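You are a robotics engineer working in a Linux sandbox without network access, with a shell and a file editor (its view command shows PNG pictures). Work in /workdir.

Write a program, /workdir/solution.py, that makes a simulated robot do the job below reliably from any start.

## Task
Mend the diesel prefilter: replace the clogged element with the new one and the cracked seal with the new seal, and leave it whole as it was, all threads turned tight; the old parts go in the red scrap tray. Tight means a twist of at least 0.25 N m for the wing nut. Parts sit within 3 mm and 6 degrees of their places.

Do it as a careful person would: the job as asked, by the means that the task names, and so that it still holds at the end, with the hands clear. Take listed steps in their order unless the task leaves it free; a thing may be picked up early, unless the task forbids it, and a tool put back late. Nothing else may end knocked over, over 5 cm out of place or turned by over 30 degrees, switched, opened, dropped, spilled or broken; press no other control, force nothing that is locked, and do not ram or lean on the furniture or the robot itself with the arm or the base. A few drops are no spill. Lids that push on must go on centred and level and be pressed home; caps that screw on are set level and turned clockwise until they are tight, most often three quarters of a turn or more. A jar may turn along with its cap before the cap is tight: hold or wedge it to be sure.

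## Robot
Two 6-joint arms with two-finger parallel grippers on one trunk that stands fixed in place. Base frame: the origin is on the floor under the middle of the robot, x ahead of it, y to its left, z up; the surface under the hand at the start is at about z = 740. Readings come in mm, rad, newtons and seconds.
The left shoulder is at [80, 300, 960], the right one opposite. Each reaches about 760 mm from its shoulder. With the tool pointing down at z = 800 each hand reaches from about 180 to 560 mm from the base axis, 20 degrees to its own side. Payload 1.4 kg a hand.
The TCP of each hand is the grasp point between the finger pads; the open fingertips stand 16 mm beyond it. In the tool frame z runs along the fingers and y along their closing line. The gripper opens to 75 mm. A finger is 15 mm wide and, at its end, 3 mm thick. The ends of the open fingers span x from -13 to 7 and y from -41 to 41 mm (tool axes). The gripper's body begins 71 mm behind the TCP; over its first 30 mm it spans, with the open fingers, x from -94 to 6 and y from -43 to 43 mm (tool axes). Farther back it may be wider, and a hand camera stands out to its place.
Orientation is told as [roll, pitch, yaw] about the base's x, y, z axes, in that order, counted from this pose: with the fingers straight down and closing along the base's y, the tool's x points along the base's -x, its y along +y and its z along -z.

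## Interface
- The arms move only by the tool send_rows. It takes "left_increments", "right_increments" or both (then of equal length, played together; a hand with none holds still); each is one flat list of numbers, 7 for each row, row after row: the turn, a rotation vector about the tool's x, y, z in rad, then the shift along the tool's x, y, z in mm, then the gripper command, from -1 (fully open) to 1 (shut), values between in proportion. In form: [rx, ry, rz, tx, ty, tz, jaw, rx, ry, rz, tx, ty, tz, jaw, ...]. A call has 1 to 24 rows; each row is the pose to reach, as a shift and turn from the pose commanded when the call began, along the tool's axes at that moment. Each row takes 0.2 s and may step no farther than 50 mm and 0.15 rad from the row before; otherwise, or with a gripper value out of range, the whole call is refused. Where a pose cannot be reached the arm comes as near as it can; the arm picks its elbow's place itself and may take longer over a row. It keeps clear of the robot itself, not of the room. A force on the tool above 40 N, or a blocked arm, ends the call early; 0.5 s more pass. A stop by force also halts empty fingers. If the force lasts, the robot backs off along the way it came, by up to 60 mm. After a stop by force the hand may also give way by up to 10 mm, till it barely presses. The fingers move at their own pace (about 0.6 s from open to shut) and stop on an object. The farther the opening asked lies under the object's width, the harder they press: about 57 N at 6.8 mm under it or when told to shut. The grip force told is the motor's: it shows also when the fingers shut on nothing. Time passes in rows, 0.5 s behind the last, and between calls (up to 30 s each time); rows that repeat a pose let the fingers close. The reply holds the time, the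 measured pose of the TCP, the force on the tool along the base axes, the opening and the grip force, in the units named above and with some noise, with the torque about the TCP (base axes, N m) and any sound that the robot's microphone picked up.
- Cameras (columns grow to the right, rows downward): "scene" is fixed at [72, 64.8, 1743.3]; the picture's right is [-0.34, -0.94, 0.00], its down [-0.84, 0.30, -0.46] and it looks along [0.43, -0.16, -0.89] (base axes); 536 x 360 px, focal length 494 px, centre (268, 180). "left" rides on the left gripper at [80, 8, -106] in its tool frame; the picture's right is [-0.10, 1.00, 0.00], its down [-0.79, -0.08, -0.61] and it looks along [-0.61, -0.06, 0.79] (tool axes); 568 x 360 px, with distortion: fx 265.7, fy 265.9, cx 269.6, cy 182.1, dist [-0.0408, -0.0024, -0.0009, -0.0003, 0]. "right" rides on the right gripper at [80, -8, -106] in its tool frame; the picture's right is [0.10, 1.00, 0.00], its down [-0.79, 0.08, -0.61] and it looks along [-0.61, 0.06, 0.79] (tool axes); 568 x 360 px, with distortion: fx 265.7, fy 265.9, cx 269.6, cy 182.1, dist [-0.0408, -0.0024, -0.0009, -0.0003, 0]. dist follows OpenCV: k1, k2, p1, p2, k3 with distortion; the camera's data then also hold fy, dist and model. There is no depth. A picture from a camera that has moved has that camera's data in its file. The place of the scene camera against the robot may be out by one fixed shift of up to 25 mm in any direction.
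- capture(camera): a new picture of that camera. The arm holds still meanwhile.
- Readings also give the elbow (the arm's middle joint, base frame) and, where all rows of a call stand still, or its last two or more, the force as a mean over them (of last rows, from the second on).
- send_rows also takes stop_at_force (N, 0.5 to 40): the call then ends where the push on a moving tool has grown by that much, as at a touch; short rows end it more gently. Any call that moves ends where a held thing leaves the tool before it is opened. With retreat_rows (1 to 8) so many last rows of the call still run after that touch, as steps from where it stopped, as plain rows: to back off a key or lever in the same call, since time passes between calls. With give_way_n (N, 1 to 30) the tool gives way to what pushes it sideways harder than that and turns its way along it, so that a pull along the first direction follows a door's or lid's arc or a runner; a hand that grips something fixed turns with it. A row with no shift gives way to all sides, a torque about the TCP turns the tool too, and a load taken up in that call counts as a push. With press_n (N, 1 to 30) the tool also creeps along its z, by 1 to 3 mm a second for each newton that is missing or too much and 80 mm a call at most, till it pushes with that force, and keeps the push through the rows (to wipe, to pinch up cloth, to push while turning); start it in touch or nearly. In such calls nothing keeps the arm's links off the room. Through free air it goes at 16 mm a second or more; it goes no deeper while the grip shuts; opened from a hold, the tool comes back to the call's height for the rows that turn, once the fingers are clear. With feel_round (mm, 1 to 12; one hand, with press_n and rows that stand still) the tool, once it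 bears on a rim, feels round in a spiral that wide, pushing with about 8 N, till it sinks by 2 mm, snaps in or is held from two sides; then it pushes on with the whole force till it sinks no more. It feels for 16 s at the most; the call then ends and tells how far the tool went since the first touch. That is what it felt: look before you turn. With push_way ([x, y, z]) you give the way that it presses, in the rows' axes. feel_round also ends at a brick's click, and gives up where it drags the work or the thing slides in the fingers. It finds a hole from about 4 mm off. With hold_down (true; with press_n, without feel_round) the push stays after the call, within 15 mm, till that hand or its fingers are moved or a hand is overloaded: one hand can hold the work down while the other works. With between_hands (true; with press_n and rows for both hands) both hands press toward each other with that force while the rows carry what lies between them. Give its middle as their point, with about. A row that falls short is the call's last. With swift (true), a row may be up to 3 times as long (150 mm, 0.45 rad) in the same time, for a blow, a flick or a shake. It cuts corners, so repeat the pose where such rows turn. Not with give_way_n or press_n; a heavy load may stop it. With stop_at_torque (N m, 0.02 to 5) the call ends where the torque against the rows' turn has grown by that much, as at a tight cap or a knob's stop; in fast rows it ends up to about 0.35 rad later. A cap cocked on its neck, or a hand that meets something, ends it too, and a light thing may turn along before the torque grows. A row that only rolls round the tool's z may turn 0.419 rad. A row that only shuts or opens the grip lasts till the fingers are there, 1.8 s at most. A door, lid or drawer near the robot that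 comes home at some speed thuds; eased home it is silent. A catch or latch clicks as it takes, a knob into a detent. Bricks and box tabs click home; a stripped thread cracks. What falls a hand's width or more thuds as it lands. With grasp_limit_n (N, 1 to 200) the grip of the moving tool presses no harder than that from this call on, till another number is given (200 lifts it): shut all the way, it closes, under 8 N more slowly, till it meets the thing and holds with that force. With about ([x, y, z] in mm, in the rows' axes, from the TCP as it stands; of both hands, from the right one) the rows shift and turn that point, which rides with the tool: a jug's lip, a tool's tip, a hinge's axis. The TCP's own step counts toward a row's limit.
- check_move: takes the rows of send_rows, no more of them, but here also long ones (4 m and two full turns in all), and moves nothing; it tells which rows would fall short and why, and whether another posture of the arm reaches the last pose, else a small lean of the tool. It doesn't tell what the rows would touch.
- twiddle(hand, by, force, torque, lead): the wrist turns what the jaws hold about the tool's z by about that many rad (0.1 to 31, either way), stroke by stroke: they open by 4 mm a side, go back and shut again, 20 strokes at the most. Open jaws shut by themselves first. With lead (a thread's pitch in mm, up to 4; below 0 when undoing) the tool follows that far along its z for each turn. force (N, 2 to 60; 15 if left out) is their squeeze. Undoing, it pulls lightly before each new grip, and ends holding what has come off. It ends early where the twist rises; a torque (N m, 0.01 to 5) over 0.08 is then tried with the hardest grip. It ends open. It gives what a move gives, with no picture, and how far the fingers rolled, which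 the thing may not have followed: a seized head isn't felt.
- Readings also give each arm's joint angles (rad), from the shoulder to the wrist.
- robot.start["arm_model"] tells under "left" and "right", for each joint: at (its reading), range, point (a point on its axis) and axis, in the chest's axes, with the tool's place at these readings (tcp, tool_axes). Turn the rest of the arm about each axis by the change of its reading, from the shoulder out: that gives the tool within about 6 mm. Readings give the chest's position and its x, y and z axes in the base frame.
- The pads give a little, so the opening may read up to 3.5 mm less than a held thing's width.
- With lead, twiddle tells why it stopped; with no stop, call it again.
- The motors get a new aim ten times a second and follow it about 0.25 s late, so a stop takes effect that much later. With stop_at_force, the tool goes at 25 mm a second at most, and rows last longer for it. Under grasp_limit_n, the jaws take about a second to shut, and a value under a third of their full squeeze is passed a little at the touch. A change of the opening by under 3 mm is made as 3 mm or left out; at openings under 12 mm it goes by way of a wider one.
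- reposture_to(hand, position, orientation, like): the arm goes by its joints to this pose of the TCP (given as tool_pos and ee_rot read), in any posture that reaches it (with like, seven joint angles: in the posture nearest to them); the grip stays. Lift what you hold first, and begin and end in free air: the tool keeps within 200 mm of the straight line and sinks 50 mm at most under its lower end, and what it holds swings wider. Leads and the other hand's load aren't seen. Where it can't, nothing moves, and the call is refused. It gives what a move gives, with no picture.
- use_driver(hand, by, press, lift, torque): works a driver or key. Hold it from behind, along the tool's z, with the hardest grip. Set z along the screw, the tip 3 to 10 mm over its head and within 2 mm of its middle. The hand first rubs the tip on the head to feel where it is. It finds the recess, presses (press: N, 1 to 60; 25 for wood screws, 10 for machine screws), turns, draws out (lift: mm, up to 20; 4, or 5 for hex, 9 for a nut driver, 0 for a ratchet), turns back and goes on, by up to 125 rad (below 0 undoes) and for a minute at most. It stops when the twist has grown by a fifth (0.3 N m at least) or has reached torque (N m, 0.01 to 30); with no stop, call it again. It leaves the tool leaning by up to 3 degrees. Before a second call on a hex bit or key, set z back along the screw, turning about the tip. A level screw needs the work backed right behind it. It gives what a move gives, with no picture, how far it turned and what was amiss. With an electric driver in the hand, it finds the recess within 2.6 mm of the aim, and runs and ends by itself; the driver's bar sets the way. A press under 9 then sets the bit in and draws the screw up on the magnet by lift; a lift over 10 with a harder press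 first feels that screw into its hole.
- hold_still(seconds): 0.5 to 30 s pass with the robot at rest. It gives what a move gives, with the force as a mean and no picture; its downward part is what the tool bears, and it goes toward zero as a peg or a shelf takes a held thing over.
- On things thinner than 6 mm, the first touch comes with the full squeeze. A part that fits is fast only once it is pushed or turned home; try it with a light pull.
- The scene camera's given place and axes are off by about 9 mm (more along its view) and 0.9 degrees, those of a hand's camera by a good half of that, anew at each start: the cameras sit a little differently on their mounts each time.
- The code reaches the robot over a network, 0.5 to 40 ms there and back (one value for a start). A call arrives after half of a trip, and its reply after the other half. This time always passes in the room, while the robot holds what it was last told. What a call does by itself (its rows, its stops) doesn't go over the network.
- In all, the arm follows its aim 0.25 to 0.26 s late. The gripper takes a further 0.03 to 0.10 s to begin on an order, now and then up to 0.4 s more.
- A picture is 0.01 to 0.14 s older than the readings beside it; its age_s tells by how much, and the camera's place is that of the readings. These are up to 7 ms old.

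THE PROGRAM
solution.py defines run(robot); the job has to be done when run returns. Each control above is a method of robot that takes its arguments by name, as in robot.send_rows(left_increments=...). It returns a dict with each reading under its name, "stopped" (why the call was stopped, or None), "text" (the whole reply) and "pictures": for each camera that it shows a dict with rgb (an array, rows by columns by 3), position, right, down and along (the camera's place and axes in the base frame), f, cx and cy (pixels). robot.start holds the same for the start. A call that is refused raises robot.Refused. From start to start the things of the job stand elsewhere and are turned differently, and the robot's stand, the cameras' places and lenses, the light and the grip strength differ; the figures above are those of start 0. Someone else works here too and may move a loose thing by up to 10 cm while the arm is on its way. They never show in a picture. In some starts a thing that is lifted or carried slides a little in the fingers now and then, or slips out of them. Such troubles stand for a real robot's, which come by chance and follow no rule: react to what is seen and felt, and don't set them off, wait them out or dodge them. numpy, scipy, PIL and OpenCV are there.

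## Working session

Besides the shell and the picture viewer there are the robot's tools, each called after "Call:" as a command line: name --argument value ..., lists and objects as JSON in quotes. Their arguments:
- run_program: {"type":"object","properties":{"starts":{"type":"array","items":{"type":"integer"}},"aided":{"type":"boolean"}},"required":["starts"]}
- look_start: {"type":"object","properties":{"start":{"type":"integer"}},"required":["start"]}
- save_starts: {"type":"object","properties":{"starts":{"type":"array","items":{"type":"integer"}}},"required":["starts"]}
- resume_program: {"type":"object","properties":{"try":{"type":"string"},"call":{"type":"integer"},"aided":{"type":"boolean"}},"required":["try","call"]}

Start 0 reads:
clock: 0.0
left_tool_pos: [398.3, 301.6, 883.8]
left_ee_rot: [0.007, -0.002, -0.001]
left_force: [0.4, 0.2, 0.5]
left_wrist_torque: [0.03, 0.01, 0.03]
left_opening: 74.9
left_finger_force: 0.1
left_joint angles: [-0.002, 0.471, 0.0, 1.627, 1.042, 1.578, -0.002]
left_elbow: [200.1, 300.0, 1194.9]
right_tool_pos: [401.5, -298.9, 883.4]
right_ee_rot: [0.005, -0.016, 0.003]
right_force: [0.3, 0.5, 0.5]
right_wrist_torque: [0.02, -0.01, 0.03]
right_opening: 74.9
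right_finger_force: 0.1
right_joint angles: [0.0, 0.471, 0.0, 1.625, 1.03, 1.566, -0.002]
right_elbow: [199.9, -300.0, 1195.0]
chest position: [-0.0, -0.1, 960.0]
chest axes: [[1.0, 0.0, 0.0], [0.0, 1.0, 0.0], [0.0, 0.0, 1.0]]
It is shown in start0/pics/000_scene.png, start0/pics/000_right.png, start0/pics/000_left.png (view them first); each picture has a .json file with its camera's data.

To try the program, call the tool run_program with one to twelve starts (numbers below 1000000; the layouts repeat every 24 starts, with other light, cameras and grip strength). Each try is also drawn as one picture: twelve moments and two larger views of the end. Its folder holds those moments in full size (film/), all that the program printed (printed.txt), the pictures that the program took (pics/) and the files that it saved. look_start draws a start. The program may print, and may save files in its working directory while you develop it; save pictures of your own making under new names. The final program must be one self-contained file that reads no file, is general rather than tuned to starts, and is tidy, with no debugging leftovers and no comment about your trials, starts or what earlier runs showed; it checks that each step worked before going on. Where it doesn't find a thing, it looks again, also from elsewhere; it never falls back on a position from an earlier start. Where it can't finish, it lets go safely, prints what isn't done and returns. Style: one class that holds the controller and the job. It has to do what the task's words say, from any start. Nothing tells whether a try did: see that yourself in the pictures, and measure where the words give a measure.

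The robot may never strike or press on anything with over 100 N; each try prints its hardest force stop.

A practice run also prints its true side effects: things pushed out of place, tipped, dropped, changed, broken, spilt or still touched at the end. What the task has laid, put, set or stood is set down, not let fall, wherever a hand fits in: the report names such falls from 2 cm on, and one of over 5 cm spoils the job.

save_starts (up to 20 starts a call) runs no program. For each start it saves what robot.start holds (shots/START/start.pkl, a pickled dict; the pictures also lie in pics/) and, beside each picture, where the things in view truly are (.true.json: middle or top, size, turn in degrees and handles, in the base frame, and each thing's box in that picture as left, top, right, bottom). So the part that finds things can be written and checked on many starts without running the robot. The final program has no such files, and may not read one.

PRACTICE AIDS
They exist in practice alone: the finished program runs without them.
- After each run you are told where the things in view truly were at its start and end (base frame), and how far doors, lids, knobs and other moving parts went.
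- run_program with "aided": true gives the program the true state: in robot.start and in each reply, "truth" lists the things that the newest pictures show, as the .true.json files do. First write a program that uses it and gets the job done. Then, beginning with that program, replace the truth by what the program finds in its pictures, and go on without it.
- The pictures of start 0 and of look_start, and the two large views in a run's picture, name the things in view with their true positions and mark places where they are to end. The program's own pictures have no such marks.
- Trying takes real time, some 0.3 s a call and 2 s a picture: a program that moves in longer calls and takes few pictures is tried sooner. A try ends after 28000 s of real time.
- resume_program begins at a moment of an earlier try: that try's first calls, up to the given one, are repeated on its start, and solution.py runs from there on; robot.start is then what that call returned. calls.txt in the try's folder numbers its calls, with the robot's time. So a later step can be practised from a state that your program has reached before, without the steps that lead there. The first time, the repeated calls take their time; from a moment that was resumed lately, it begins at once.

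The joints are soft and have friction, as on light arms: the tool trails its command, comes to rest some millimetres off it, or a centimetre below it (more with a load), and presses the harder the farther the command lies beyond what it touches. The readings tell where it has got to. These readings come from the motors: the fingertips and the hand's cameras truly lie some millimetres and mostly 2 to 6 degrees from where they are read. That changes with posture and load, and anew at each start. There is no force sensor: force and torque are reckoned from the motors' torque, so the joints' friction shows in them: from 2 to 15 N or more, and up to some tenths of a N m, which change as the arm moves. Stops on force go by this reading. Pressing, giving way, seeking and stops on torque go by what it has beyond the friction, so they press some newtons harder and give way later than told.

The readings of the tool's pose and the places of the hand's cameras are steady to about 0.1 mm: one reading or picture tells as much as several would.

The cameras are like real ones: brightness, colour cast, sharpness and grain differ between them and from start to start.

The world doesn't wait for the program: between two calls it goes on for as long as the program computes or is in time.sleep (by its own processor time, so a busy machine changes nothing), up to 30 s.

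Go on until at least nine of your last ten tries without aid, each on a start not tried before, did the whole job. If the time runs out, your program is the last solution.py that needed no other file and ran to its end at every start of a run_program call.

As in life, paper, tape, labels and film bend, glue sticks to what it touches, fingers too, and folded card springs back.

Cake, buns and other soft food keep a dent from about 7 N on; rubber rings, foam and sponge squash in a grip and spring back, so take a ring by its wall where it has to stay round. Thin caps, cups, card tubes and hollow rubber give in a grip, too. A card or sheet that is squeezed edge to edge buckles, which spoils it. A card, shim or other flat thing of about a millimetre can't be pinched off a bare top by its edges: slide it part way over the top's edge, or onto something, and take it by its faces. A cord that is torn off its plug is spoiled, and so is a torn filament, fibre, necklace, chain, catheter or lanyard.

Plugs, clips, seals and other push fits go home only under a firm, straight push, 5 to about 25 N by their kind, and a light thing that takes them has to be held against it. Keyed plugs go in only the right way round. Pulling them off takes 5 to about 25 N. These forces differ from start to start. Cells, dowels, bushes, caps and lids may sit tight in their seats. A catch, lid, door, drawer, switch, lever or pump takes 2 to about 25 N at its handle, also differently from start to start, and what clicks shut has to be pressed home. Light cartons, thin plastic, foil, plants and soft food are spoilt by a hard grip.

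```bash
cd /workdir; ls -laR . | head -50; cat start0/pics/*.json; nproc; free -g; python3 -V
```

```text
.:
total 16
drwxr-xr-x  4 agent agent 4096 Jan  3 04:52 .
drwxr-xr-x 22 root  root  4096 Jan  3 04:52 ..
drwxr-xr-x  2 agent agent 4096 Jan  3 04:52 pics
drwxr-xr-x  3 agent agent 4096 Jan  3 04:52 start0

./pics:
total 8
drwxr-xr-x 2 agent agent 4096 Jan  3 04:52 .
drwxr-xr-x 4 agent agent 4096 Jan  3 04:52 ..

./start0:
total 12
drwxr-xr-x 3 agent agent 4096 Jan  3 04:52 .
drwxr-xr-x 4 agent agent 4096 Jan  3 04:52 ..
drwxr-xr-x 2 agent agent 4096 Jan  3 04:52 pics

./start0/pics:
total 812
drwxr-xr-x 2 agent agent   4096 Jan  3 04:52 .
drwxr-xr-x 3 agent agent   4096 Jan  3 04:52 ..
-rw-r--r-- 1 agent agent    276 Jan  1  1970 000_left.json
-rw-r--r-- 1 agent agent 239829 Jan  1  1970 000_left.png
-rw-r--r-- 1 agent agent    277 Jan  1  1970 000_right.json
-rw-r--r-- 1 agent agent 258428 Jan  1  1970 000_right.png
-rw-r--r-- 1 agent agent    195 Jan  1  1970 000_scene.json
-rw-r--r-- 1 agent agent 303974 Jan  1  1970 000_scene.png
{"position": [317.8, 308.7, 989.8], "right": [0.0985, 0.9951, 0.008], "down": [0.7853, -0.0826, 0.6136], "along": [0.6113, -0.0542, -0.7895], "f": 265.7, "cx": 269.6, "cy": 182.1, "fy": 265.9, "dist": [-0.0408, -0.0024, -0.0009, -0.0003, 0], "model": "radial", "age_s": 0.027}{"position": [321.0, -308.6, 988.2], "right": [-0.1009, 0.9949, 0.0042], "down": [0.7765, 0.0762, 0.6256], "along": [0.6221, 0.0663, -0.7801], "f": 265.7, "cx": 269.6, "cy": 182.1, "fy": 265.9, "dist": [-0.0408, -0.0024, -0.0009, -0.0003, 0], "model": "radial", "age_s": 0.042}{"position": [72.0, 64.8, 1743.3], "right": [-0.3396, -0.9406, 0.0], "down": [-0.8359, 0.3018, -0.4584], "along": [0.4311, -0.1557, -0.8888], "f": 494.5, "cx": 268.0, "cy": 180.0, "age_s": 0.062}2
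               total        used        free      shared  buff/cache   available
Mem:               3           0           3           0           0           3
Swap:              0           0           0
Python 3.13.15
```

View /workdir/start0/pics/000_scene.png

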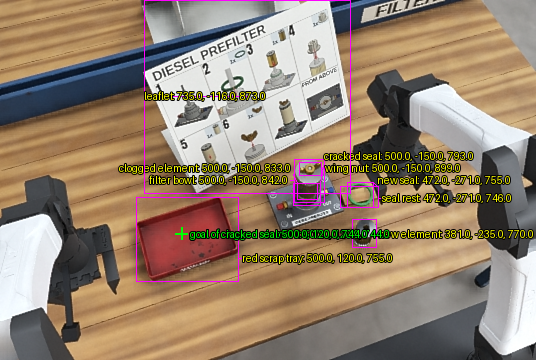

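View /workdir/start0/pics/000_right.png

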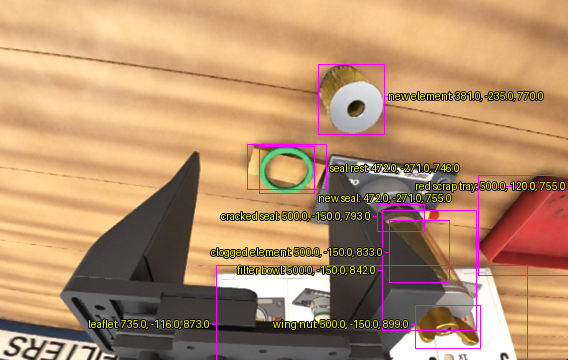

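View /workdir/start0/pics/000_left.png

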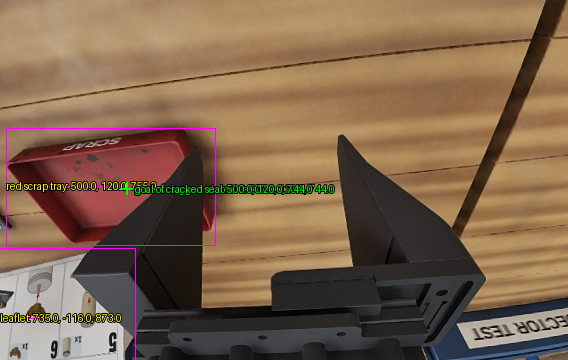

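Call:
save_starts --starts '[0,1,2,3,4,5,6,7,8,9,10,11,12,13,14,15,16,17,18,19]'

```text
shots/0: start.pkl, pics/000_scene.true.json, pics/000_right.true.json, pics/000_left.true.json
shots/1: start.pkl, pics/000_scene.true.json, pics/000_right.true.json, pics/000_left.true.json
shots/2: start.pkl, pics/000_scene.true.json, pics/000_right.true.json, pics/000_left.true.json
shots/3: start.pkl, pics/000_scene.true.json, pics/000_right.true.json, pics/000_left.true.json
shots/4: start.pkl, pics/000_scene.true.json, pics/000_right.true.json, pics/000_left.true.json
shots/5: start.pkl, pics/000_scene.true.json, pics/000_right.true.json, pics/000_left.true.json
shots/6: start.pkl, pics/000_scene.true.json, pics/000_right.true.json, pics/000_left.true.json
shots/7: start.pkl, pics/000_scene.true.json, pics/000_right.true.json, pics/000_left.true.json
shots/8: start.pkl, pics/000_scene.true.json, pics/000_right.true.json, pics/000_left.true.json
shots/9: start.pkl, pics/000_scene.true.json, pics/000_right.true.json, pics/000_left.true.json
shots/10: start.pkl, pics/000_scene.true.json, pics/000_right.true.json, pics/000_left.true.json
shots/11: start.pkl, pics/000_scene.true.json, pics/000_right.true.json, pics/000_left.true.json
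shots/12: start.pkl, pics/000_scene.true.json, pics/000_right.true.json, pics/000_left.true.json
shots/13: start.pkl, pics/000_scene.true.json, pics/000_right.true.json, pics/000_left.true.json
shots/14: start.pkl, pics/000_scene.true.json, pics/000_right.true.json, pics/000_left.true.json
shots/15: start.pkl, pics/000_scene.true.json, pics/000_right.true.json, pics/000_left.true.json
shots/16: start.pkl, pics/000_scene.true.json, pics/000_right.true.json, pics/000_left.true.json
shots/17: start.pkl, pics/000_scene.true.json, pics/000_right.true.json, pics/000_left.true.json
shots/18: start.pkl, pics/000_scene.true.json, pics/000_right.true.json, pics/000_left.true.json
shots/19: start.pkl, pics/000_scene.true.json, pics/000_right.true.json, pics/000_left.true.json
```

Call:
save_starts --starts '[20,21,22,23]'

```text
shots/20: start.pkl, pics/000_scene.true.json, pics/000_right.true.json, pics/000_left.true.json
shots/21: start.pkl, pics/000_scene.true.json, pics/000_right.true.json, pics/000_left.true.json
shots/22: start.pkl, pics/000_scene.true.json, pics/000_right.true.json, pics/000_left.true.json
shots/23: start.pkl, pics/000_scene.true.json, pics/000_right.true.json, pics/000_left.true.json
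```

```bash
cd /workdir; ls shots/0 shots/0/pics; cat shots/0/pics/000_scene.true.json; echo; python3 -c "
import pickle
d=pickle.load(open('shots/0/start.pkl','rb'))
for k,v in d.items():
    if k!='pictures': print(k, ':', v)
for k,v in d['pictures'].items():
    print(k,{a:(b if a!='rgb' else (b.shape,b.dtype)) for a,b in v.items()})
"; pip list 2>/dev/null
```

```text
shots/0:
pics
start.pkl

shots/0/pics:
000_left.json
000_left.png
000_left.true.json
000_right.json
000_right.png
000_right.true.json
000_scene.json
000_scene.png
000_scene.true.json
{"time_s": 0.0, "things": [{"name": "new seal", "centre": [472.0, -271.0, 755.0], "size": [58.0, 58.0, 6.0], "yaw": -96.0, "tilt": 0, "foot_top_z": [752.0, 758.0], "box": [347, 182, 373, 207]}, {"name": "new element", "centre": [381.0, -235.0, 770.0], "size": [41.0, 41.0, 60.0], "yaw": 101.0, "tilt": 0, "foot_top_z": [740.0, 800.0], "box": [352, 219, 376, 247]}, {"name": "filter bowl", "centre": [500.0, -150.0, 842.0], "size": [56.0, 56.0, 92.0], "yaw": -90.0, "tilt": 0, "foot_top_z": [796.0, 888.0], "box": [294, 159, 324, 202]}, {"name": "wing nut", "centre": [500.0, -150.0, 899.0], "size": [46.0, 19.0, 23.0], "yaw": -90.0, "tilt": 0, "foot_top_z": [888.0, 911.0], "box": [299, 162, 321, 175]}, {"name": "clogged element", "centre": [500.0, -150.0, 833.0], "size": [41.0, 41.0, 60.0], "yaw": -90.0, "tilt": 0, "foot_top_z": [803.0, 863.0], "box": [297, 183, 317, 199]}, {"name": "cracked seal", "centre": [500.0, -150.0, 793.0], "size": [58.0, 58.0, 6.0], "yaw": -90.0, "tilt": 0, "foot_top_z": [790.0, 796.0], "box": [293, 183, 320, 205]}, {"name": "scrap", "top": [500.0, 120.0, 744.0], "size": [184.0, 124.0], "yaw": -90.0}, {"name": "seal rest", "centre": [472.0, -271.0, 746.0], "size": [80.0, 32.0, 12.0], "yaw": -96.0, "tilt":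 0, "foot_top_z": [740.0, 752.0], "box": [340, 186, 378, 207]}, {"name": "red scrap tray", "centre": [500.0, 120.0, 755.0], "size": [190.0, 130.0, 30.0], "yaw": -90.0, "tilt": 0, "foot_top_z": [740.0, 770.0], "box": [136, 197, 238, 281]}, {"name": "leaflet", "centre": [735.0, -116.0, 873.0], "size": [420.0, 193.0, 265.0], "yaw": -79.0, "tilt": 0, "foot_top_z": [740.0, 1005.0], "box": [144, 0, 350, 193]}]}
stopped : None
text : clock: 0.0
left_tool_pos: [398.3, 301.6, 883.8]
left_ee_rot: [0.007, -0.002, -0.001]
left_force: [0.4, 0.2, 0.5]
left_wrist_torque: [0.03, 0.01, 0.03]
left_opening: 74.9
left_finger_force: 0.1
left_joint angles: [-0.002, 0.471, 0.0, 1.627, 1.042, 1.578, -0.002]
left_elbow: [200.1, 300.0, 1194.9]
right_tool_pos: [401.5, -298.9, 883.4]
right_ee_rot: [0.005, -0.016, 0.003]
right_force: [0.3, 0.5, 0.5]
right_wrist_torque: [0.02, -0.01, 0.03]
right_opening: 74.9
right_finger_force: 0.1
right_joint angles: [0.0, 0.471, 0.0, 1.625, 1.03, 1.566, -0.002]
right_elbow: [199.9, -300.0, 1195.0]
chest position: [-0.0, -0.1, 960.0]
chest axes: [[1.0, 0.0, 0.0], [0.0, 1.0, 0.0], [0.0, 0.0, 1.0]]
clock : 0.0
left_tool_pos : [398.3, 301.6, 883.8]
left_ee_rot : [0.007, -0.002, -0.001]
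left_force : [0.4, 0.2, 0.5]
left_wrist_torque : [0.03, 0.01, 0.03]
left_opening : 74.9
left_finger_force : 0.1
left_joint angles : [-0.002, 0.471, 0.0, 1.627, 1.042, 1.578, -0.002]
left_elbow : [200.1, 300.0, 1194.9]
right_tool_pos : [401.5, -298.9, 883.4]
right_ee_rot : [0.005, -0.016, 0.003]
right_force : [0.3, 0.5, 0.5]
right_wrist_torque : [0.02, -0.01, 0.03]
right_opening : 74.9
right_finger_force : 0.1
right_joint angles : [0.0, 0.471, 0.0, 1.625, 1.03, 1.566, -0.002]
right_elbow : [199.9, -300.0, 1195.0]
chest position : [-0.0, -0.1, 960.0]
chest axes : [[1.0, 0.0, 0.0], [0.0, 1.0, 0.0], [0.0, 0.0, 1.0]]
arm_model : {'left': {'at': [-0.00105, 0.47054, 0.00017, 1.62647, 1.04231, 1.57778, -0.00192], 'range': [[-2.58309, 3.01942], [-1.53589, 2.05949], [0.0, 0.0], [0.03491, 3.05433], [-1.53589, 1.53589], [0.03491, 3.10669], [-2.05949, 2.05949]], 'point': [[60.0, 300.0, -40.9], [80.0, 300.0, 0.0], [80.0, 300.0, 0.0], [199.7, 300.1, 235.3], [441.7, 300.4, 164.1], [481.4, 300.4, 90.2], [441.9, 300.6, 54.8]], 'axis': [[0.0, 0.0, -1.0], [-0.001, 1.0, 0.0], [0.0, 0.0, 0.0], [-0.001, 1.0, 0.0], [-0.001, 1.0, 0.0], [1.0, 0.001, 0.0022], [-0.0022, -0.007, 1.0]], 'slides': [False, False, False, False, False, False, False], 'tcp': [398.2, 301.6, -76.3], 'tool_axes': [[-1.0, 0.001, -0.0022], [0.0009, 1.0, 0.007], [0.0022, 0.007, -1.0]]}, 'right': {'at': [0.00052, 0.47072, 0.0, 1.62473, 1.03009, 1.56556, -0.00262], 'range': [[-2.58309, 3.01942], [-1.53589, 2.05949], [0.0, 0.0], [0.03491, 3.05433], [-1.53589, 1.53589], [0.03491, 3.10669], [-2.05949, 2.05949]], 'point': [[60.0, -300.0, -40.9], [80.0, -300.0, 0.0], [80.0, -300.0, 0.0], [199.7, -299.9, 235.3], [441.8, -299.8, 164.5], [482.5, -299.8, 91.2], [443.6, -299.6, 55.2]], 'axis': [[0.0, 0.0, 1.0], [-0.0005, 1.0, 0.0], [0.0, 0.0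, 0.0], [-0.0005, 1.0, 0.0], [-0.0005, 1.0, 0.0], [-0.9999, -0.0005, -0.0162], [0.0162, 0.0052, -0.9999]], 'slides': [False, False, False, False, False, False, False], 'tcp': [401.7, -299.1, -76.5], 'tool_axes': [[-0.9999, -0.0032, -0.0162], [-0.0032, 1.0, 0.0052], [0.0162, 0.0052, -0.9999]]}}
scene {'position': array([  72. ,   64.8, 1743.3]), 'right': array([-0.3396, -0.9406,  0.    ]), 'down': array([-0.8359,  0.3018, -0.4584]), 'along': array([ 0.4311, -0.1557, -0.8888]), 'f': 494.5, 'cx': 268.0, 'cy': 180.0, 'age_s': 0.062, 'rgb': ((360, 536, 3), dtype('uint8'))}
right {'position': array([ 321. , -308.6,  988.2]), 'right': array([-0.1009,  0.9949,  0.0042]), 'down': array([0.7765, 0.0762, 0.6256]), 'along': array([ 0.6221,  0.0663, -0.7801]), 'f': 265.7, 'cx': 269.6, 'cy': 182.1, 'fy': 265.9, 'dist': array([-0.0408, -0.0024, -0.0009, -0.0003,  0.    ]), 'model': 'radial', 'age_s': 0.042, 'rgb': ((360, 568, 3), dtype('uint8'))}
left {'position': array([317.8, 308.7, 989.8]), 'right': array([0.0985, 0.9951, 0.008 ]), 'down': array([ 0.7853, -0.0826,  0.6136]), 'along': array([ 0.6113, -0.0542, -0.7895]), 'f': 265.7, 'cx': 269.6, 'cy': 182.1, 'fy': 265.9, 'dist': array([-0.0408, -0.0024, -0.0009, -0.0003,  0.    ]), 'model': 'radial', 'age_s': 0.027, 'rgb': ((360, 568, 3), dtype('uint8'))}
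```

```bash
cd /workdir; python3 -c "
import json,pickle
for s in range(24):
    t={}
    for c in ('scene','left','right'):
        for x in json.load(open(f'shots/{s}/pics/000_{c}.true.json'))['things']: t[x['name']]=x
    d=pickle.load(open(f'shots/{s}/start.pkl','rb'))
    print('---',s,d['left_tool_pos'],d['right_tool_pos'],d['pictures']['scene']['position'],d['pictures']['scene']['f'],d['pictures']['left']['f'],d['pictures']['right']['f'], d['chest position'])
    for n,x in t.items(): print('  ',n,x.get('centre',x.get('top')),x['size'],x['yaw'],x.get('foot_top_z'))
"
python3 -c "
from PIL import Image
for k in range(2):
    W=Image.new('RGB',(536*3,360*4))
    for i in range(12):
        W.paste(Image.open(f'/workdir/shots/{k*12+i}/pics/000_scene.png'),((i%3)*536,(i//3)*360))
    W.save(f'/tmp/m{k}.png')
"; python3 -c "import cv2,scipy,numpy;print(cv2.__version__,scipy.__version__,numpy.__version__)"; python3 -c "import matplotlib"
```

```text
--- 0 [398.3, 301.6, 883.8] [401.5, -298.9, 883.4] [  72.    64.8 1743.3] 494.5 265.7 265.7 [-0.0, -0.1, 960.0]
   new seal [472.0, -271.0, 755.0] [58.0, 58.0, 6.0] -96.0 [752.0, 758.0]
   new element [381.0, -235.0, 770.0] [41.0, 41.0, 60.0] 101.0 [740.0, 800.0]
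   filter bowl [500.0, -150.0, 842.0] [56.0, 56.0, 92.0] -90.0 [796.0, 888.0]
   wing nut [500.0, -150.0, 899.0] [46.0, 19.0, 23.0] -90.0 [888.0, 911.0]
   clogged element [500.0, -150.0, 833.0] [41.0, 41.0, 60.0] -90.0 [803.0, 863.0]
   cracked seal [500.0, -150.0, 793.0] [58.0, 58.0, 6.0] -90.0 [790.0, 796.0]
   scrap [500.0, 120.0, 744.0] [184.0, 124.0] -90.0 None
   seal rest [472.0, -271.0, 746.0] [80.0, 32.0, 12.0] -96.0 [740.0, 752.0]
   red scrap tray [500.0, 120.0, 755.0] [190.0, 130.0, 30.0] -90.0 [740.0, 770.0]
   leaflet [735.0, -116.0, 873.0] [420.0, 193.0, 265.0] -79.0 [740.0, 1005.0]
--- 1 [399.3, 299.5, 883.1] [399.1, -299.8, 883.1] [  84.9  136.4 1738.7] 447.9 265.7 265.7 [-0.0, -0.1, 960.0]
   new seal [419.0, -300.0, 755.0] [58.0, 58.0, 6.0] -125.0 [752.0, 758.0]
   new element [442.0, -158.0, 770.0] [41.0, 41.0, 60.0] 75.0 [740.0, 800.0]
   filter bowl [400.0, -50.0, 842.0] [56.0, 56.0, 92.0] -90.0 [796.0, 888.0]
   wing nut [400.0, -50.0, 899.0] [46.0, 19.0, 23.0] -90.0 [888.0, 911.0]
   clogged element [400.0, -50.0, 833.0] [41.0, 41.0, 60.0] -90.0 [803.0, 863.0]
   cracked seal [400.0, -50.0, 793.0] [58.0, 58.0, 6.0] -90.0 [790.0, 796.0]
   scrap [400.0, 220.0, 744.0] [184.0, 124.0] -90.0 None
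   seal rest [419.0, -300.0, 746.0] [80.0, 32.0, 12.0] -125.0 [740.0, 752.0]
   red scrap tray [400.0, 220.0, 755.0] [190.0, 130.0, 30.0] -90.0 [740.0, 770.0]
   leaflet [666.0, -55.0, 873.0] [420.0, 193.0, 265.0] -91.0 [740.0, 1005.0]
--- 2 [397.8, 302.8, 883.8] [397.9, -302.7, 883.2] [ 104.6  149.5 1764.9] 494.5 265.7 265.7 [0.1, -0.0, 960.0]
   new seal [486.0, -179.0, 755.0] [58.0, 58.0, 6.0] -99.0 [752.0, 758.0]
   new element [475.0, 150.0, 770.0] [41.0, 41.0, 60.0] -39.0 [740.0, 800.0]
   element collar [450.0, 50.0, 872.0] [34.0, 34.0, 19.0] -90.0 [863.0, 882.0]
   filter bowl [450.0, 50.0, 842.0] [56.0, 56.0, 92.0] -90.0 [796.0, 888.0]
   wing nut [450.0, 50.0, 899.0] [46.0, 19.0, 23.0] -90.0 [888.0, 911.0]
   clogged element [450.0, 50.0, 833.0] [41.0, 41.0, 60.0] -90.0 [803.0, 863.0]
   cracked seal [450.0, 50.0, 793.0] [58.0, 58.0, 6.0] -90.0 [790.0, 796.0]
   scrap [450.0, 320.0, 744.0] [184.0, 124.0] -90.0 None
   red scrap tray [450.0, 320.0, 755.0] [190.0, 130.0, 30.0] -90.0 [740.0, 770.0]
   seal rest [486.0, -179.0, 746.0] [80.0, 32.0, 12.0] -99.0 [740.0, 752.0]
   leaflet [675.0, 84.0, 873.0] [420.0, 193.0, 265.0] -102.0 [740.0, 1005.0]
--- 3 [398.9, 300.2, 884.6] [399.5, -300.8, 883.7] [ -84.   326.6 1681.9] 494.5 265.7 265.7 [0.1, 0.1, 960.0]
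   new seal [270.0, -262.0, 755.0] [58.0, 58.0, 6.0] -112.0 [752.0, 758.0]
   new element [286.0, -176.0, 770.0] [41.0, 41.0, 60.0] 70.0 [740.0, 800.0]
   element collar [400.0, -100.0, 872.0] [34.0, 34.0, 19.0] -90.0 [863.0, 882.0]
   filter bowl [400.0, -100.0, 842.0] [56.0, 56.0, 92.0] -90.0 [796.0, 888.0]
   wing nut [400.0, -100.0, 899.0] [46.0, 19.0, 23.0] -90.0 [888.0, 911.0]
   clogged element [400.0, -100.0, 833.0] [41.0, 41.0, 60.0] -90.0 [803.0, 863.0]
   cracked seal [400.0, -100.0, 793.0] [58.0, 58.0, 6.0] -90.0 [790.0, 796.0]
   scrap [400.0, 170.0, 744.0] [184.0, 124.0] -90.0 None
   red scrap tray [400.0, 170.0, 755.0] [190.0, 130.0, 30.0] -90.0 [740.0, 770.0]
   seal rest [270.0, -262.0, 746.0] [80.0, 32.0, 12.0] -112.0 [740.0, 752.0]
   leaflet [652.0, -167.0, 873.0] [420.0, 193.0, 265.0] -74.0 [740.0, 1005.0]
--- 4 [398.7, 299.2, 883.7] [398.6, -300.4, 883.7] [ 123.8   23.5 1773.4] 431.1 265.7 265.7 [0.2, 0.1, 960.2]
   new seal [246.0, -221.0, 755.0] [58.0, 58.0, 6.0] -63.0 [752.0, 758.0]
   new element [356.0, -201.0, 770.0] [41.0, 41.0, 60.0] -28.0 [740.0, 800.0]
   element collar [400.0, -100.0, 872.0] [34.0, 34.0, 19.0] -90.0 [863.0, 882.0]
   filter bowl [400.0, -100.0, 842.0] [56.0, 56.0, 92.0] -90.0 [796.0, 888.0]
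   wing nut [400.0, -100.0, 899.0] [46.0, 19.0, 23.0] -90.0 [888.0, 911.0]
   clogged element [400.0, -100.0, 833.0] [41.0, 41.0, 60.0] -90.0 [803.0, 863.0]
   cracked seal [400.0, -100.0, 793.0] [58.0, 58.0, 6.0] -90.0 [790.0, 796.0]
   scrap [400.0, 170.0, 744.0] [184.0, 124.0] -90.0 None
   red scrap tray [400.0, 170.0, 755.0] [190.0, 130.0, 30.0] -90.0 [740.0, 770.0]
   seal rest [246.0, -221.0, 746.0] [80.0, 32.0, 12.0] -63.0 [740.0, 752.0]
   leaflet [689.0, 24.0, 873.0] [420.0, 193.0, 265.0] -98.0 [740.0, 1005.0]
--- 5 [398.7, 299.7, 883.6] [399.2, -302.5, 883.2] [  78.2  -66.1 1809.1] 494.5 265.7 265.7 [0.2, -0.0, 960.2]
   new seal [394.0, -293.0, 755.0] [58.0, 58.0, 6.0] -56.0 [752.0, 758.0]
   new element [473.0, -279.0, 770.0] [41.0, 41.0, 60.0] -89.0 [740.0, 800.0]
   element collar [450.0, -150.0, 872.0] [34.0, 34.0, 19.0] -90.0 [863.0, 882.0]
   filter bowl [450.0, -150.0, 842.0] [56.0, 56.0, 92.0] -90.0 [796.0, 888.0]
   wing nut [450.0, -150.0, 899.0] [46.0, 19.0, 23.0] -90.0 [888.0, 911.0]
   clogged element [450.0, -150.0, 833.0] [41.0, 41.0, 60.0] -90.0 [803.0, 863.0]
   cracked seal [450.0, -150.0, 793.0] [58.0, 58.0, 6.0] -90.0 [790.0, 796.0]
   scrap [450.0, 120.0, 744.0] [184.0, 124.0] -90.0 None
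   seal rest [394.0, -293.0, 746.0] [80.0, 32.0, 12.0] -56.0 [740.0, 752.0]
   red scrap tray [450.0, 120.0, 755.0] [190.0, 130.0, 30.0] -90.0 [740.0, 770.0]
   leaflet [647.0, -279.0, 873.0] [420.0, 193.0, 265.0] -82.0 [740.0, 1005.0]
--- 6 [398.9, 300.5, 883.8] [401.4, -299.2, 882.0] [  21.5  -10.2 1707.2] 482.8 265.7 265.7 [0.1, 0.2, 960.0]
   new seal [303.0, -242.0, 755.0] [58.0, 58.0, 6.0] -121.0 [752.0, 758.0]
   new element [426.0, -324.0, 770.0] [41.0, 41.0, 60.0] 15.0 [740.0, 800.0]
   element collar [400.0, -150.0, 872.0] [34.0, 34.0, 19.0] -90.0 [863.0, 882.0]
   filter bowl [400.0, -150.0, 842.0] [56.0, 56.0, 92.0] -90.0 [796.0, 888.0]
   wing nut [400.0, -150.0, 899.0] [46.0, 19.0, 23.0] -90.0 [888.0, 911.0]
   clogged element [400.0, -150.0, 833.0] [41.0, 41.0, 60.0] -90.0 [803.0, 863.0]
   cracked seal [400.0, -150.0, 793.0] [58.0, 58.0, 6.0] -90.0 [790.0, 796.0]
   scrap [400.0, 120.0, 744.0] [184.0, 124.0] -90.0 None
   seal rest [303.0, -242.0, 746.0] [80.0, 32.0, 12.0] -121.0 [740.0, 752.0]
   red scrap tray [400.0, 120.0, 755.0] [190.0, 130.0, 30.0] -90.0 [740.0, 770.0]
   leaflet [677.0, -70.0, 873.0] [420.0, 193.0, 265.0] -93.0 [740.0, 1005.0]
--- 7 [399.1, 299.6, 883.7] [399.2, -302.9, 883.3] [ 168.3   35.  1805.1] 489.3 265.7 265.7 [0.0, 0.2, 959.8]
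   new seal [263.0, -232.0, 755.0] [58.0, 58.0, 6.0] -75.0 [752.0, 758.0]
   new element [537.0, -311.0, 770.0] [41.0, 41.0, 60.0] 70.0 [740.0, 800.0]
   element collar [450.0, -150.0, 872.0] [34.0, 34.0, 19.0] -90.0 [863.0, 882.0]
   filter bowl [450.0, -150.0, 842.0] [56.0, 56.0, 92.0] -90.0 [796.0, 888.0]
   wing nut [450.0, -150.0, 899.0] [46.0, 19.0, 23.0] -90.0 [888.0, 911.0]
   clogged element [450.0, -150.0, 833.0] [41.0, 41.0, 60.0] -90.0 [803.0, 863.0]
   cracked seal [450.0, -150.0, 793.0] [58.0, 58.0, 6.0] -90.0 [790.0, 796.0]
   scrap [450.0, 120.0, 744.0] [184.0, 124.0] -90.0 None
   seal rest [263.0, -232.0, 746.0] [80.0, 32.0, 12.0] -75.0 [740.0, 752.0]
   red scrap tray [450.0, 120.0, 755.0] [190.0, 130.0, 30.0] -90.0 [740.0, 770.0]
   leaflet [721.0, -115.0, 873.0] [420.0, 193.0, 265.0] -91.0 [740.0, 1005.0]
--- 8 [398.9, 299.8, 883.2] [398.2, -302.6, 883.6] [-1042.4 -1023.   2191.5] 494.5 265.7 265.7 [-0.1, 0.1, 960.0]
   new seal [288.0, -197.0, 755.0] [58.0, 58.0, 6.0] -93.0 [752.0, 758.0]
   new element [544.0, -343.0, 770.0] [41.0, 41.0, 60.0] -120.0 [740.0, 800.0]
   element collar [450.0, -50.0, 872.0] [34.0, 34.0, 19.0] -90.0 [863.0, 882.0]
   filter bowl [450.0, -50.0, 842.0] [56.0, 56.0, 92.0] -90.0 [796.0, 888.0]
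   wing nut [450.0, -50.0, 899.0] [46.0, 19.0, 23.0] -90.0 [888.0, 911.0]
   clogged element [450.0, -50.0, 833.0] [41.0, 41.0, 60.0] -90.0 [803.0, 863.0]
   cracked seal [450.0, -50.0, 793.0] [58.0, 58.0, 6.0] -90.0 [790.0, 796.0]
   scrap [450.0, 220.0, 744.0] [184.0, 124.0] -90.0 None
   red scrap tray [450.0, 220.0, 755.0] [190.0, 130.0, 30.0] -90.0 [740.0, 770.0]
   seal rest [288.0, -197.0, 746.0] [80.0, 32.0, 12.0] -93.0 [740.0, 752.0]
   leaflet [744.0, 29.0, 873.0] [420.0, 193.0, 265.0] -100.0 [740.0, 1005.0]
--- 9 [398.2, 302.6, 883.7] [398.7, -299.7, 883.3] [  96.    30.5 1773.9] 438.0 265.7 265.7 [-0.0, -0.1, 960.2]
   new seal [272.0, -164.0, 755.0] [58.0, 58.0, 6.0] -69.0 [752.0, 758.0]
   new element [321.0, -71.0, 770.0] [41.0, 41.0, 60.0] 42.0 [740.0, 800.0]
   element collar [450.0, -50.0, 872.0] [34.0, 34.0, 19.0] -90.0 [863.0, 882.0]
   filter bowl [450.0, -50.0, 842.0] [56.0, 56.0, 92.0] -90.0 [796.0, 888.0]
   wing nut [450.0, -50.0, 899.0] [46.0, 19.0, 23.0] -90.0 [888.0, 911.0]
   clogged element [450.0, -50.0, 833.0] [41.0, 41.0, 60.0] -90.0 [803.0, 863.0]
   cracked seal [450.0, -50.0, 793.0] [58.0, 58.0, 6.0] -90.0 [790.0, 796.0]
   scrap [450.0, 220.0, 744.0] [184.0, 124.0] -90.0 None
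   red scrap tray [450.0, 220.0, 755.0] [190.0, 130.0, 30.0] -90.0 [740.0, 770.0]
   seal rest [272.0, -164.0, 746.0] [80.0, 32.0, 12.0] -69.0 [740.0, 752.0]
   leaflet [698.0, 33.0, 873.0] [420.0, 193.0, 265.0] -105.0 [740.0, 1005.0]
--- 10 [397.6, 300.2, 885.9] [399.2, -301.0, 883.5] [  35.1   67.4 1740.3] 494.5 265.7 265.7 [0.1, 0.0, 960.2]
   new seal [266.0, -325.0, 755.0] [58.0, 58.0, 6.0] -100.0 [752.0, 758.0]
   new element [440.0, -109.0, 770.0] [41.0, 41.0, 60.0] -172.0 [740.0, 800.0]
   element collar [350.0, -150.0, 872.0] [34.0, 34.0, 19.0] -90.0 [863.0, 882.0]
   filter bowl [350.0, -150.0, 842.0] [56.0, 56.0, 92.0] -90.0 [796.0, 888.0]
   wing nut [350.0, -150.0, 899.0] [46.0, 19.0, 23.0] -90.0 [888.0, 911.0]
   clogged element [350.0, -150.0, 833.0] [41.0, 41.0, 60.0] -90.0 [803.0, 863.0]
   cracked seal [350.0, -150.0, 793.0] [58.0, 58.0, 6.0] -90.0 [790.0, 796.0]
   scrap [350.0, 120.0, 744.0] [184.0, 124.0] -90.0 None
   seal rest [266.0, -325.0, 746.0] [80.0, 32.0, 12.0] -100.0 [740.0, 752.0]
   red scrap tray [350.0, 120.0, 755.0] [190.0, 130.0, 30.0] -90.0 [740.0, 770.0]
   leaflet [624.0, -110.0, 873.0] [420.0, 193.0, 265.0] -97.0 [740.0, 1005.0]
--- 11 [398.3, 299.6, 883.8] [402.6, -303.2, 883.2] [ 218.1  153.9 1761.4] 451.2 265.7 265.7 [-0.2, -0.1, 959.8]
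   new seal [490.0, -374.0, 755.0] [58.0, 58.0, 6.0] -72.0 [752.0, 758.0]
   new element [406.0, -264.0, 770.0] [41.0, 41.0, 60.0] -155.0 [740.0, 800.0]
   filter bowl [500.0, -150.0, 842.0] [56.0, 56.0, 92.0] -90.0 [796.0, 888.0]
   wing nut [500.0, -150.0, 899.0] [46.0, 19.0, 23.0] -90.0 [888.0, 911.0]
   clogged element [500.0, -150.0, 833.0] [41.0, 41.0, 60.0] -90.0 [803.0, 863.0]
   cracked seal [500.0, -150.0, 793.0] [58.0, 58.0, 6.0] -90.0 [790.0, 796.0]
   scrap [500.0, 120.0, 744.0] [184.0, 124.0] -90.0 None
   seal rest [490.0, -374.0, 746.0] [80.0, 32.0, 12.0] -72.0 [740.0, 752.0]
   red scrap tray [500.0, 120.0, 755.0] [190.0, 130.0, 30.0] -90.0 [740.0, 770.0]
   leaflet [708.0, -65.0, 873.0] [420.0, 193.0, 265.0] -99.0 [740.0, 1005.0]
--- 12 [398.0, 300.3, 884.3] [398.4, -300.4, 883.7] [  13.9 -350.9 2071.7] 494.5 265.7 265.7 [0.0, 0.1, 960.2]
   new seal [456.0, -384.0, 755.0] [58.0, 58.0, 6.0] -124.0 [752.0, 758.0]
   new element [504.0, -156.0, 770.0] [41.0, 41.0, 60.0] -99.0 [740.0, 800.0]
   element collar [400.0, -150.0, 872.0] [34.0, 34.0, 19.0] -90.0 [863.0, 882.0]
   filter bowl [400.0, -150.0, 842.0] [56.0, 56.0, 92.0] -90.0 [796.0, 888.0]
   wing nut [400.0, -150.0, 899.0] [46.0, 19.0, 23.0] -90.0 [888.0, 911.0]
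   clogged element [400.0, -150.0, 833.0] [41.0, 41.0, 60.0] -90.0 [803.0, 863.0]
   cracked seal [400.0, -150.0, 793.0] [58.0, 58.0, 6.0] -90.0 [790.0, 796.0]
   scrap [400.0, 120.0, 744.0] [184.0, 124.0] -90.0 None
   seal rest [456.0, -384.0, 746.0] [80.0, 32.0, 12.0] -124.0 [740.0, 752.0]
   red scrap tray [400.0, 120.0, 755.0] [190.0, 130.0, 30.0] -90.0 [740.0, 770.0]
   leaflet [683.0, -221.0, 873.0] [420.0, 193.0, 265.0] -90.0 [740.0, 1005.0]
--- 13 [397.9, 300.6, 883.7] [403.8, -297.5, 882.7] [-120.6 -265.1 2113.7] 494.5 265.7 265.7 [-0.1, 0.2, 960.0]
   new seal [286.0, -172.0, 755.0] [58.0, 58.0, 6.0] -57.0 [752.0, 758.0]
   new element [225.0, -47.0, 770.0] [41.0, 41.0, 60.0] -166.0 [740.0, 800.0]
   filter bowl [400.0, 50.0, 842.0] [56.0, 56.0, 92.0] -90.0 [796.0, 888.0]
   wing nut [400.0, 50.0, 899.0] [46.0, 19.0, 23.0] -90.0 [888.0, 911.0]
   clogged element [400.0, 50.0, 833.0] [41.0, 41.0, 60.0] -90.0 [803.0, 863.0]
   cracked seal [400.0, 50.0, 793.0] [58.0, 58.0, 6.0] -90.0 [790.0, 796.0]
   scrap [400.0, 320.0, 744.0] [184.0, 124.0] -90.0 None
   red scrap tray [400.0, 320.0, 755.0] [190.0, 130.0, 30.0] -90.0 [740.0, 770.0]
   seal rest [286.0, -172.0, 746.0] [80.0, 32.0, 12.0] -57.0 [740.0, 752.0]
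   leaflet [597.0, 75.0, 873.0] [420.0, 193.0, 265.0] -84.0 [740.0, 1005.0]
--- 14 [404.1, 297.1, 883.2] [399.4, -297.3, 883.2] [  29.4  -69.9 1764.5] 494.5 265.7 265.7 [-0.0, -0.0, 959.8]
   new seal [273.0, -70.0, 755.0] [58.0, 58.0, 6.0] -122.0 [752.0, 758.0]
   new element [521.0, 61.0, 770.0] [41.0, 41.0, 60.0] -180.0 [740.0, 800.0]
   element collar [450.0, 50.0, 872.0] [34.0, 34.0, 19.0] -90.0 [863.0, 882.0]
   filter bowl [450.0, 50.0, 842.0] [56.0, 56.0, 92.0] -90.0 [796.0, 888.0]
   wing nut [450.0, 50.0, 899.0] [46.0, 19.0, 23.0] -90.0 [888.0, 911.0]
   clogged element [450.0, 50.0, 833.0] [41.0, 41.0, 60.0] -90.0 [803.0, 863.0]
   cracked seal [450.0, 50.0, 793.0] [58.0, 58.0, 6.0] -90.0 [790.0, 796.0]
   scrap [450.0, 320.0, 744.0] [184.0, 124.0] -90.0 None
   red scrap tray [450.0, 320.0, 755.0] [190.0, 130.0, 30.0] -90.0 [740.0, 770.0]
   seal rest [273.0, -70.0, 746.0] [80.0, 32.0, 12.0] -122.0 [740.0, 752.0]
   leaflet [720.0, 34.0, 873.0] [420.0, 193.0, 265.0] -109.0 [740.0, 1005.0]
--- 15 [398.9, 298.2, 884.2] [392.6, -300.5, 884.6] [  92.4   43.5 1804.5] 494.5 265.7 265.7 [-0.0, -0.1, 960.1]
   new seal [350.0, -163.0, 755.0] [58.0, 58.0, 6.0] -80.0 [752.0, 758.0]
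   new element [306.0, -49.0, 770.0] [41.0, 41.0, 60.0] -173.0 [740.0, 800.0]
   filter bowl [400.0, 50.0, 842.0] [56.0, 56.0, 92.0] -90.0 [796.0, 888.0]
   wing nut [400.0, 50.0, 899.0] [46.0, 19.0, 23.0] -90.0 [888.0, 911.0]
   clogged element [400.0, 50.0, 833.0] [41.0, 41.0, 60.0] -90.0 [803.0, 863.0]
   cracked seal [400.0, 50.0, 793.0] [58.0, 58.0, 6.0] -90.0 [790.0, 796.0]
   scrap [400.0, 320.0, 744.0] [184.0, 124.0] -90.0 None
   red scrap tray [400.0, 320.0, 755.0] [190.0, 130.0, 30.0] -90.0 [740.0, 770.0]
   seal rest [350.0, -163.0, 746.0] [80.0, 32.0, 12.0] -80.0 [740.0, 752.0]
   leaflet [673.0, 10.0, 873.0] [420.0, 193.0, 265.0] -86.0 [740.0, 1005.0]
--- 16 [397.2, 299.7, 885.9] [398.1, -299.9, 883.7] [  76.6  131.3 1741.6] 494.5 265.7 265.7 [-0.0, -0.0, 959.9]
   new seal [362.0, -267.0, 755.0] [58.0, 58.0, 6.0] -73.0 [752.0, 758.0]
   new element [391.0, -376.0, 770.0] [41.0, 41.0, 60.0] 51.0 [740.0, 800.0]
   element collar [400.0, -100.0, 872.0] [34.0, 34.0, 19.0] -90.0 [863.0, 882.0]
   filter bowl [400.0, -100.0, 842.0] [56.0, 56.0, 92.0] -90.0 [796.0, 888.0]
   wing nut [400.0, -100.0, 899.0] [46.0, 19.0, 23.0] -90.0 [888.0, 911.0]
   clogged element [400.0, -100.0, 833.0] [41.0, 41.0, 60.0] -90.0 [803.0, 863.0]
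   cracked seal [400.0, -100.0, 793.0] [58.0, 58.0, 6.0] -90.0 [790.0, 796.0]
   scrap [400.0, 170.0, 744.0] [184.0, 124.0] -90.0 None
   seal rest [362.0, -267.0, 746.0] [80.0, 32.0, 12.0] -73.0 [740.0, 752.0]
   red scrap tray [400.0, 170.0, 755.0] [190.0, 130.0, 30.0] -90.0 [740.0, 770.0]
   leaflet [626.0, 26.0, 873.0] [420.0, 193.0, 265.0] -86.0 [740.0, 1005.0]
--- 17 [396.3, 299.9, 885.0] [398.6, -299.3, 883.1] [  82.   -23.2 1766.3] 494.5 265.7 265.7 [-0.1, -0.1, 960.0]
   new seal [458.0, -102.0, 755.0] [58.0, 58.0, 6.0] -60.0 [752.0, 758.0]
   new element [476.0, -238.0, 770.0] [41.0, 41.0, 60.0] 29.0 [740.0, 800.0]
   element collar [450.0, 50.0, 872.0] [34.0, 34.0, 19.0] -90.0 [863.0, 882.0]
   filter bowl [450.0, 50.0, 842.0] [56.0, 56.0, 92.0] -90.0 [796.0, 888.0]
   wing nut [450.0, 50.0, 899.0] [46.0, 19.0, 23.0] -90.0 [888.0, 911.0]
   clogged element [450.0, 50.0, 833.0] [41.0, 41.0, 60.0] -90.0 [803.0, 863.0]
   cracked seal [450.0, 50.0, 793.0] [58.0, 58.0, 6.0] -90.0 [790.0, 796.0]
   scrap [450.0, 320.0, 744.0] [184.0, 124.0] -90.0 None
   red scrap tray [450.0, 320.0, 755.0] [190.0, 130.0, 30.0] -90.0 [740.0, 770.0]
   seal rest [458.0, -102.0, 746.0] [80.0, 32.0, 12.0] -60.0 [740.0, 752.0]
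   leaflet [672.0, 172.0, 873.0] [420.0, 193.0, 265.0] -94.0 [740.0, 1005.0]
--- 18 [398.2, 302.1, 883.9] [398.3, -300.8, 883.9] [ 131.8 -138.3 1723.6] 365.0 265.7 265.7 [0.0, -0.1, 960.0]
   new seal [325.0, -272.0, 755.0] [58.0, 58.0, 6.0] -82.0 [752.0, 758.0]
   new element [485.0, -180.0, 770.0] [41.0, 41.0, 60.0] -84.0 [740.0, 800.0]
   element collar [400.0, -100.0, 872.0] [34.0, 34.0, 19.0] -90.0 [863.0, 882.0]
   filter bowl [400.0, -100.0, 842.0] [56.0, 56.0, 92.0] -90.0 [796.0, 888.0]
   wing nut [400.0, -100.0, 899.0] [46.0, 19.0, 23.0] -90.0 [888.0, 911.0]
   clogged element [400.0, -100.0, 833.0] [41.0, 41.0, 60.0] -90.0 [803.0, 863.0]
   cracked seal [400.0, -100.0, 793.0] [58.0, 58.0, 6.0] -90.0 [790.0, 796.0]
   scrap [400.0, 170.0, 744.0] [184.0, 124.0] -90.0 None
   seal rest [325.0, -272.0, 746.0] [80.0, 32.0, 12.0] -82.0 [740.0, 752.0]
   red scrap tray [400.0, 170.0, 755.0] [190.0, 130.0, 30.0] -90.0 [740.0, 770.0]
   leaflet [688.0, 8.0, 873.0] [420.0, 193.0, 265.0] -93.0 [740.0, 1005.0]
--- 19 [398.0, 302.5, 884.2] [400.9, -300.6, 883.5] [  86.8  -98.8 1797.4] 448.0 265.7 265.7 [-0.0, -0.1, 959.9]
   new seal [260.0, -319.0, 755.0] [58.0, 58.0, 6.0] -128.0 [752.0, 758.0]
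   new element [434.0, -241.0, 770.0] [41.0, 41.0, 60.0] -156.0 [740.0, 800.0]
   filter bowl [350.0, -100.0, 842.0] [56.0, 56.0, 92.0] -90.0 [796.0, 888.0]
   wing nut [350.0, -100.0, 899.0] [46.0, 19.0, 23.0] -90.0 [888.0, 911.0]
   clogged element [350.0, -100.0, 833.0] [41.0, 41.0, 60.0] -90.0 [803.0, 863.0]
   cracked seal [350.0, -100.0, 793.0] [58.0, 58.0, 6.0] -90.0 [790.0, 796.0]
   scrap [350.0, 170.0, 744.0] [184.0, 124.0] -90.0 None
   red scrap tray [350.0, 170.0, 755.0] [190.0, 130.0, 30.0] -90.0 [740.0, 770.0]
   seal rest [260.0, -319.0, 746.0] [80.0, 32.0, 12.0] -128.0 [740.0, 752.0]
   leaflet [625.0, -68.0, 873.0] [420.0, 193.0, 265.0] -76.0 [740.0, 1005.0]
--- 20 [398.0, 299.8, 883.3] [399.0, -299.9, 883.7] [ 145.   131.5 1788.1] 494.5 265.7 265.7 [-0.1, -0.1, 960.1]
   new seal [401.0, -141.0, 755.0] [58.0, 58.0, 6.0] -78.0 [752.0, 758.0]
   new element [482.0, -78.0, 770.0] [41.0, 41.0, 60.0] 61.0 [740.0, 800.0]
   filter bowl [400.0, 50.0, 842.0] [56.0, 56.0, 92.0] -90.0 [796.0, 888.0]
   wing nut [400.0, 50.0, 899.0] [46.0, 19.0, 23.0] -90.0 [888.0, 911.0]
   clogged element [400.0, 50.0, 833.0] [41.0, 41.0, 60.0] -90.0 [803.0, 863.0]
   cracked seal [400.0, 50.0, 793.0] [58.0, 58.0, 6.0] -90.0 [790.0, 796.0]
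   scrap [400.0, 320.0, 744.0] [184.0, 124.0] -90.0 None
   red scrap tray [400.0, 320.0, 755.0] [190.0, 130.0, 30.0] -90.0 [740.0, 770.0]
   seal rest [401.0, -141.0, 746.0] [80.0, 32.0, 12.0] -78.0 [740.0, 752.0]
   leaflet [677.0, 72.0, 873.0] [420.0, 193.0, 265.0] -94.0 [740.0, 1005.0]
--- 21 [398.6, 298.0, 883.6] [400.0, -299.8, 882.9] [ 139.6   95.5 1787.3] 494.5 265.7 265.7 [0.1, 0.2, 960.0]
   new seal [323.0, -180.0, 755.0] [58.0, 58.0, 6.0] -51.0 [752.0, 758.0]
   new element [521.0, -103.0, 770.0] [41.0, 41.0, 60.0] -171.0 [740.0, 800.0]
   element collar [450.0, -50.0, 872.0] [34.0, 34.0, 19.0] -90.0 [863.0, 882.0]
   filter bowl [450.0, -50.0, 842.0] [56.0, 56.0, 92.0] -90.0 [796.0, 888.0]
   wing nut [450.0, -50.0, 899.0] [46.0, 19.0, 23.0] -90.0 [888.0, 911.0]
   clogged element [450.0, -50.0, 833.0] [41.0, 41.0, 60.0] -90.0 [803.0, 863.0]
   cracked seal [450.0, -50.0, 793.0] [58.0, 58.0, 6.0] -90.0 [790.0, 796.0]
   scrap [450.0, 220.0, 744.0] [184.0, 124.0] -90.0 None
   red scrap tray [450.0, 220.0, 755.0] [190.0, 130.0, 30.0] -90.0 [740.0, 770.0]
   seal rest [323.0, -180.0, 746.0] [80.0, 32.0, 12.0] -51.0 [740.0, 752.0]
   leaflet [673.0, -9.0, 873.0] [420.0, 193.0, 265.0] -87.0 [740.0, 1005.0]
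--- 22 [399.5, 300.6, 884.1] [401.1, -299.0, 883.2] [ -49.3  -51.1 2120.1] 494.5 265.7 265.7 [0.2, -0.1, 960.0]
   new seal [299.0, -80.0, 755.0] [58.0, 58.0, 6.0] -85.0 [752.0, 758.0]
   new element [386.0, -62.0, 770.0] [41.0, 41.0, 60.0] 20.0 [740.0, 800.0]
   filter bowl [400.0, 50.0, 842.0] [56.0, 56.0, 92.0] -90.0 [796.0, 888.0]
   wing nut [400.0, 50.0, 899.0] [46.0, 19.0, 23.0] -90.0 [888.0, 911.0]
   clogged element [400.0, 50.0, 833.0] [41.0, 41.0, 60.0] -90.0 [803.0, 863.0]
   cracked seal [400.0, 50.0, 793.0] [58.0, 58.0, 6.0] -90.0 [790.0, 796.0]
   scrap [400.0, 320.0, 744.0] [184.0, 124.0] -90.0 None
   red scrap tray [400.0, 320.0, 755.0] [190.0, 130.0, 30.0] -90.0 [740.0, 770.0]
   seal rest [299.0, -80.0, 746.0] [80.0, 32.0, 12.0] -85.0 [740.0, 752.0]
   leaflet [670.0, -60.0, 873.0] [420.0, 193.0, 265.0] -81.0 [740.0, 1005.0]
--- 23 [402.9, 300.6, 882.4] [398.8, -300.5, 883.8] [ 203.   463.9 1608.1] 441.7 265.7 265.7 [0.1, -0.1, 960.0]
   new seal [434.0, -236.0, 755.0] [58.0, 58.0, 6.0] -71.0 [752.0, 758.0]
   new element [529.0, -236.0, 770.0] [41.0, 41.0, 60.0] 93.0 [740.0, 800.0]
   filter bowl [400.0, -50.0, 842.0] [56.0, 56.0, 92.0] -90.0 [796.0, 888.0]
   wing nut [400.0, -50.0, 899.0] [46.0, 19.0, 23.0] -90.0 [888.0, 911.0]
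   clogged element [400.0, -50.0, 833.0] [41.0, 41.0, 60.0] -90.0 [803.0, 863.0]
   cracked seal [400.0, -50.0, 793.0] [58.0, 58.0, 6.0] -90.0 [790.0, 796.0]
   scrap [400.0, 220.0, 744.0] [184.0, 124.0] -90.0 None
   seal rest [434.0, -236.0, 746.0] [80.0, 32.0, 12.0] -71.0 [740.0, 752.0]
   red scrap tray [400.0, 220.0, 755.0] [190.0, 130.0, 30.0] -90.0 [740.0, 770.0]
   leaflet [697.0, -74.0, 873.0] [420.0, 193.0, 265.0] -100.0 [740.0, 1005.0]
4.12.0 1.16.1 2.3.5Traceback (most recent call last):
  File "<string>", line 1, in <module>
    import matplotlib
ModuleNotFoundError: No module named 'matplotlib'
```

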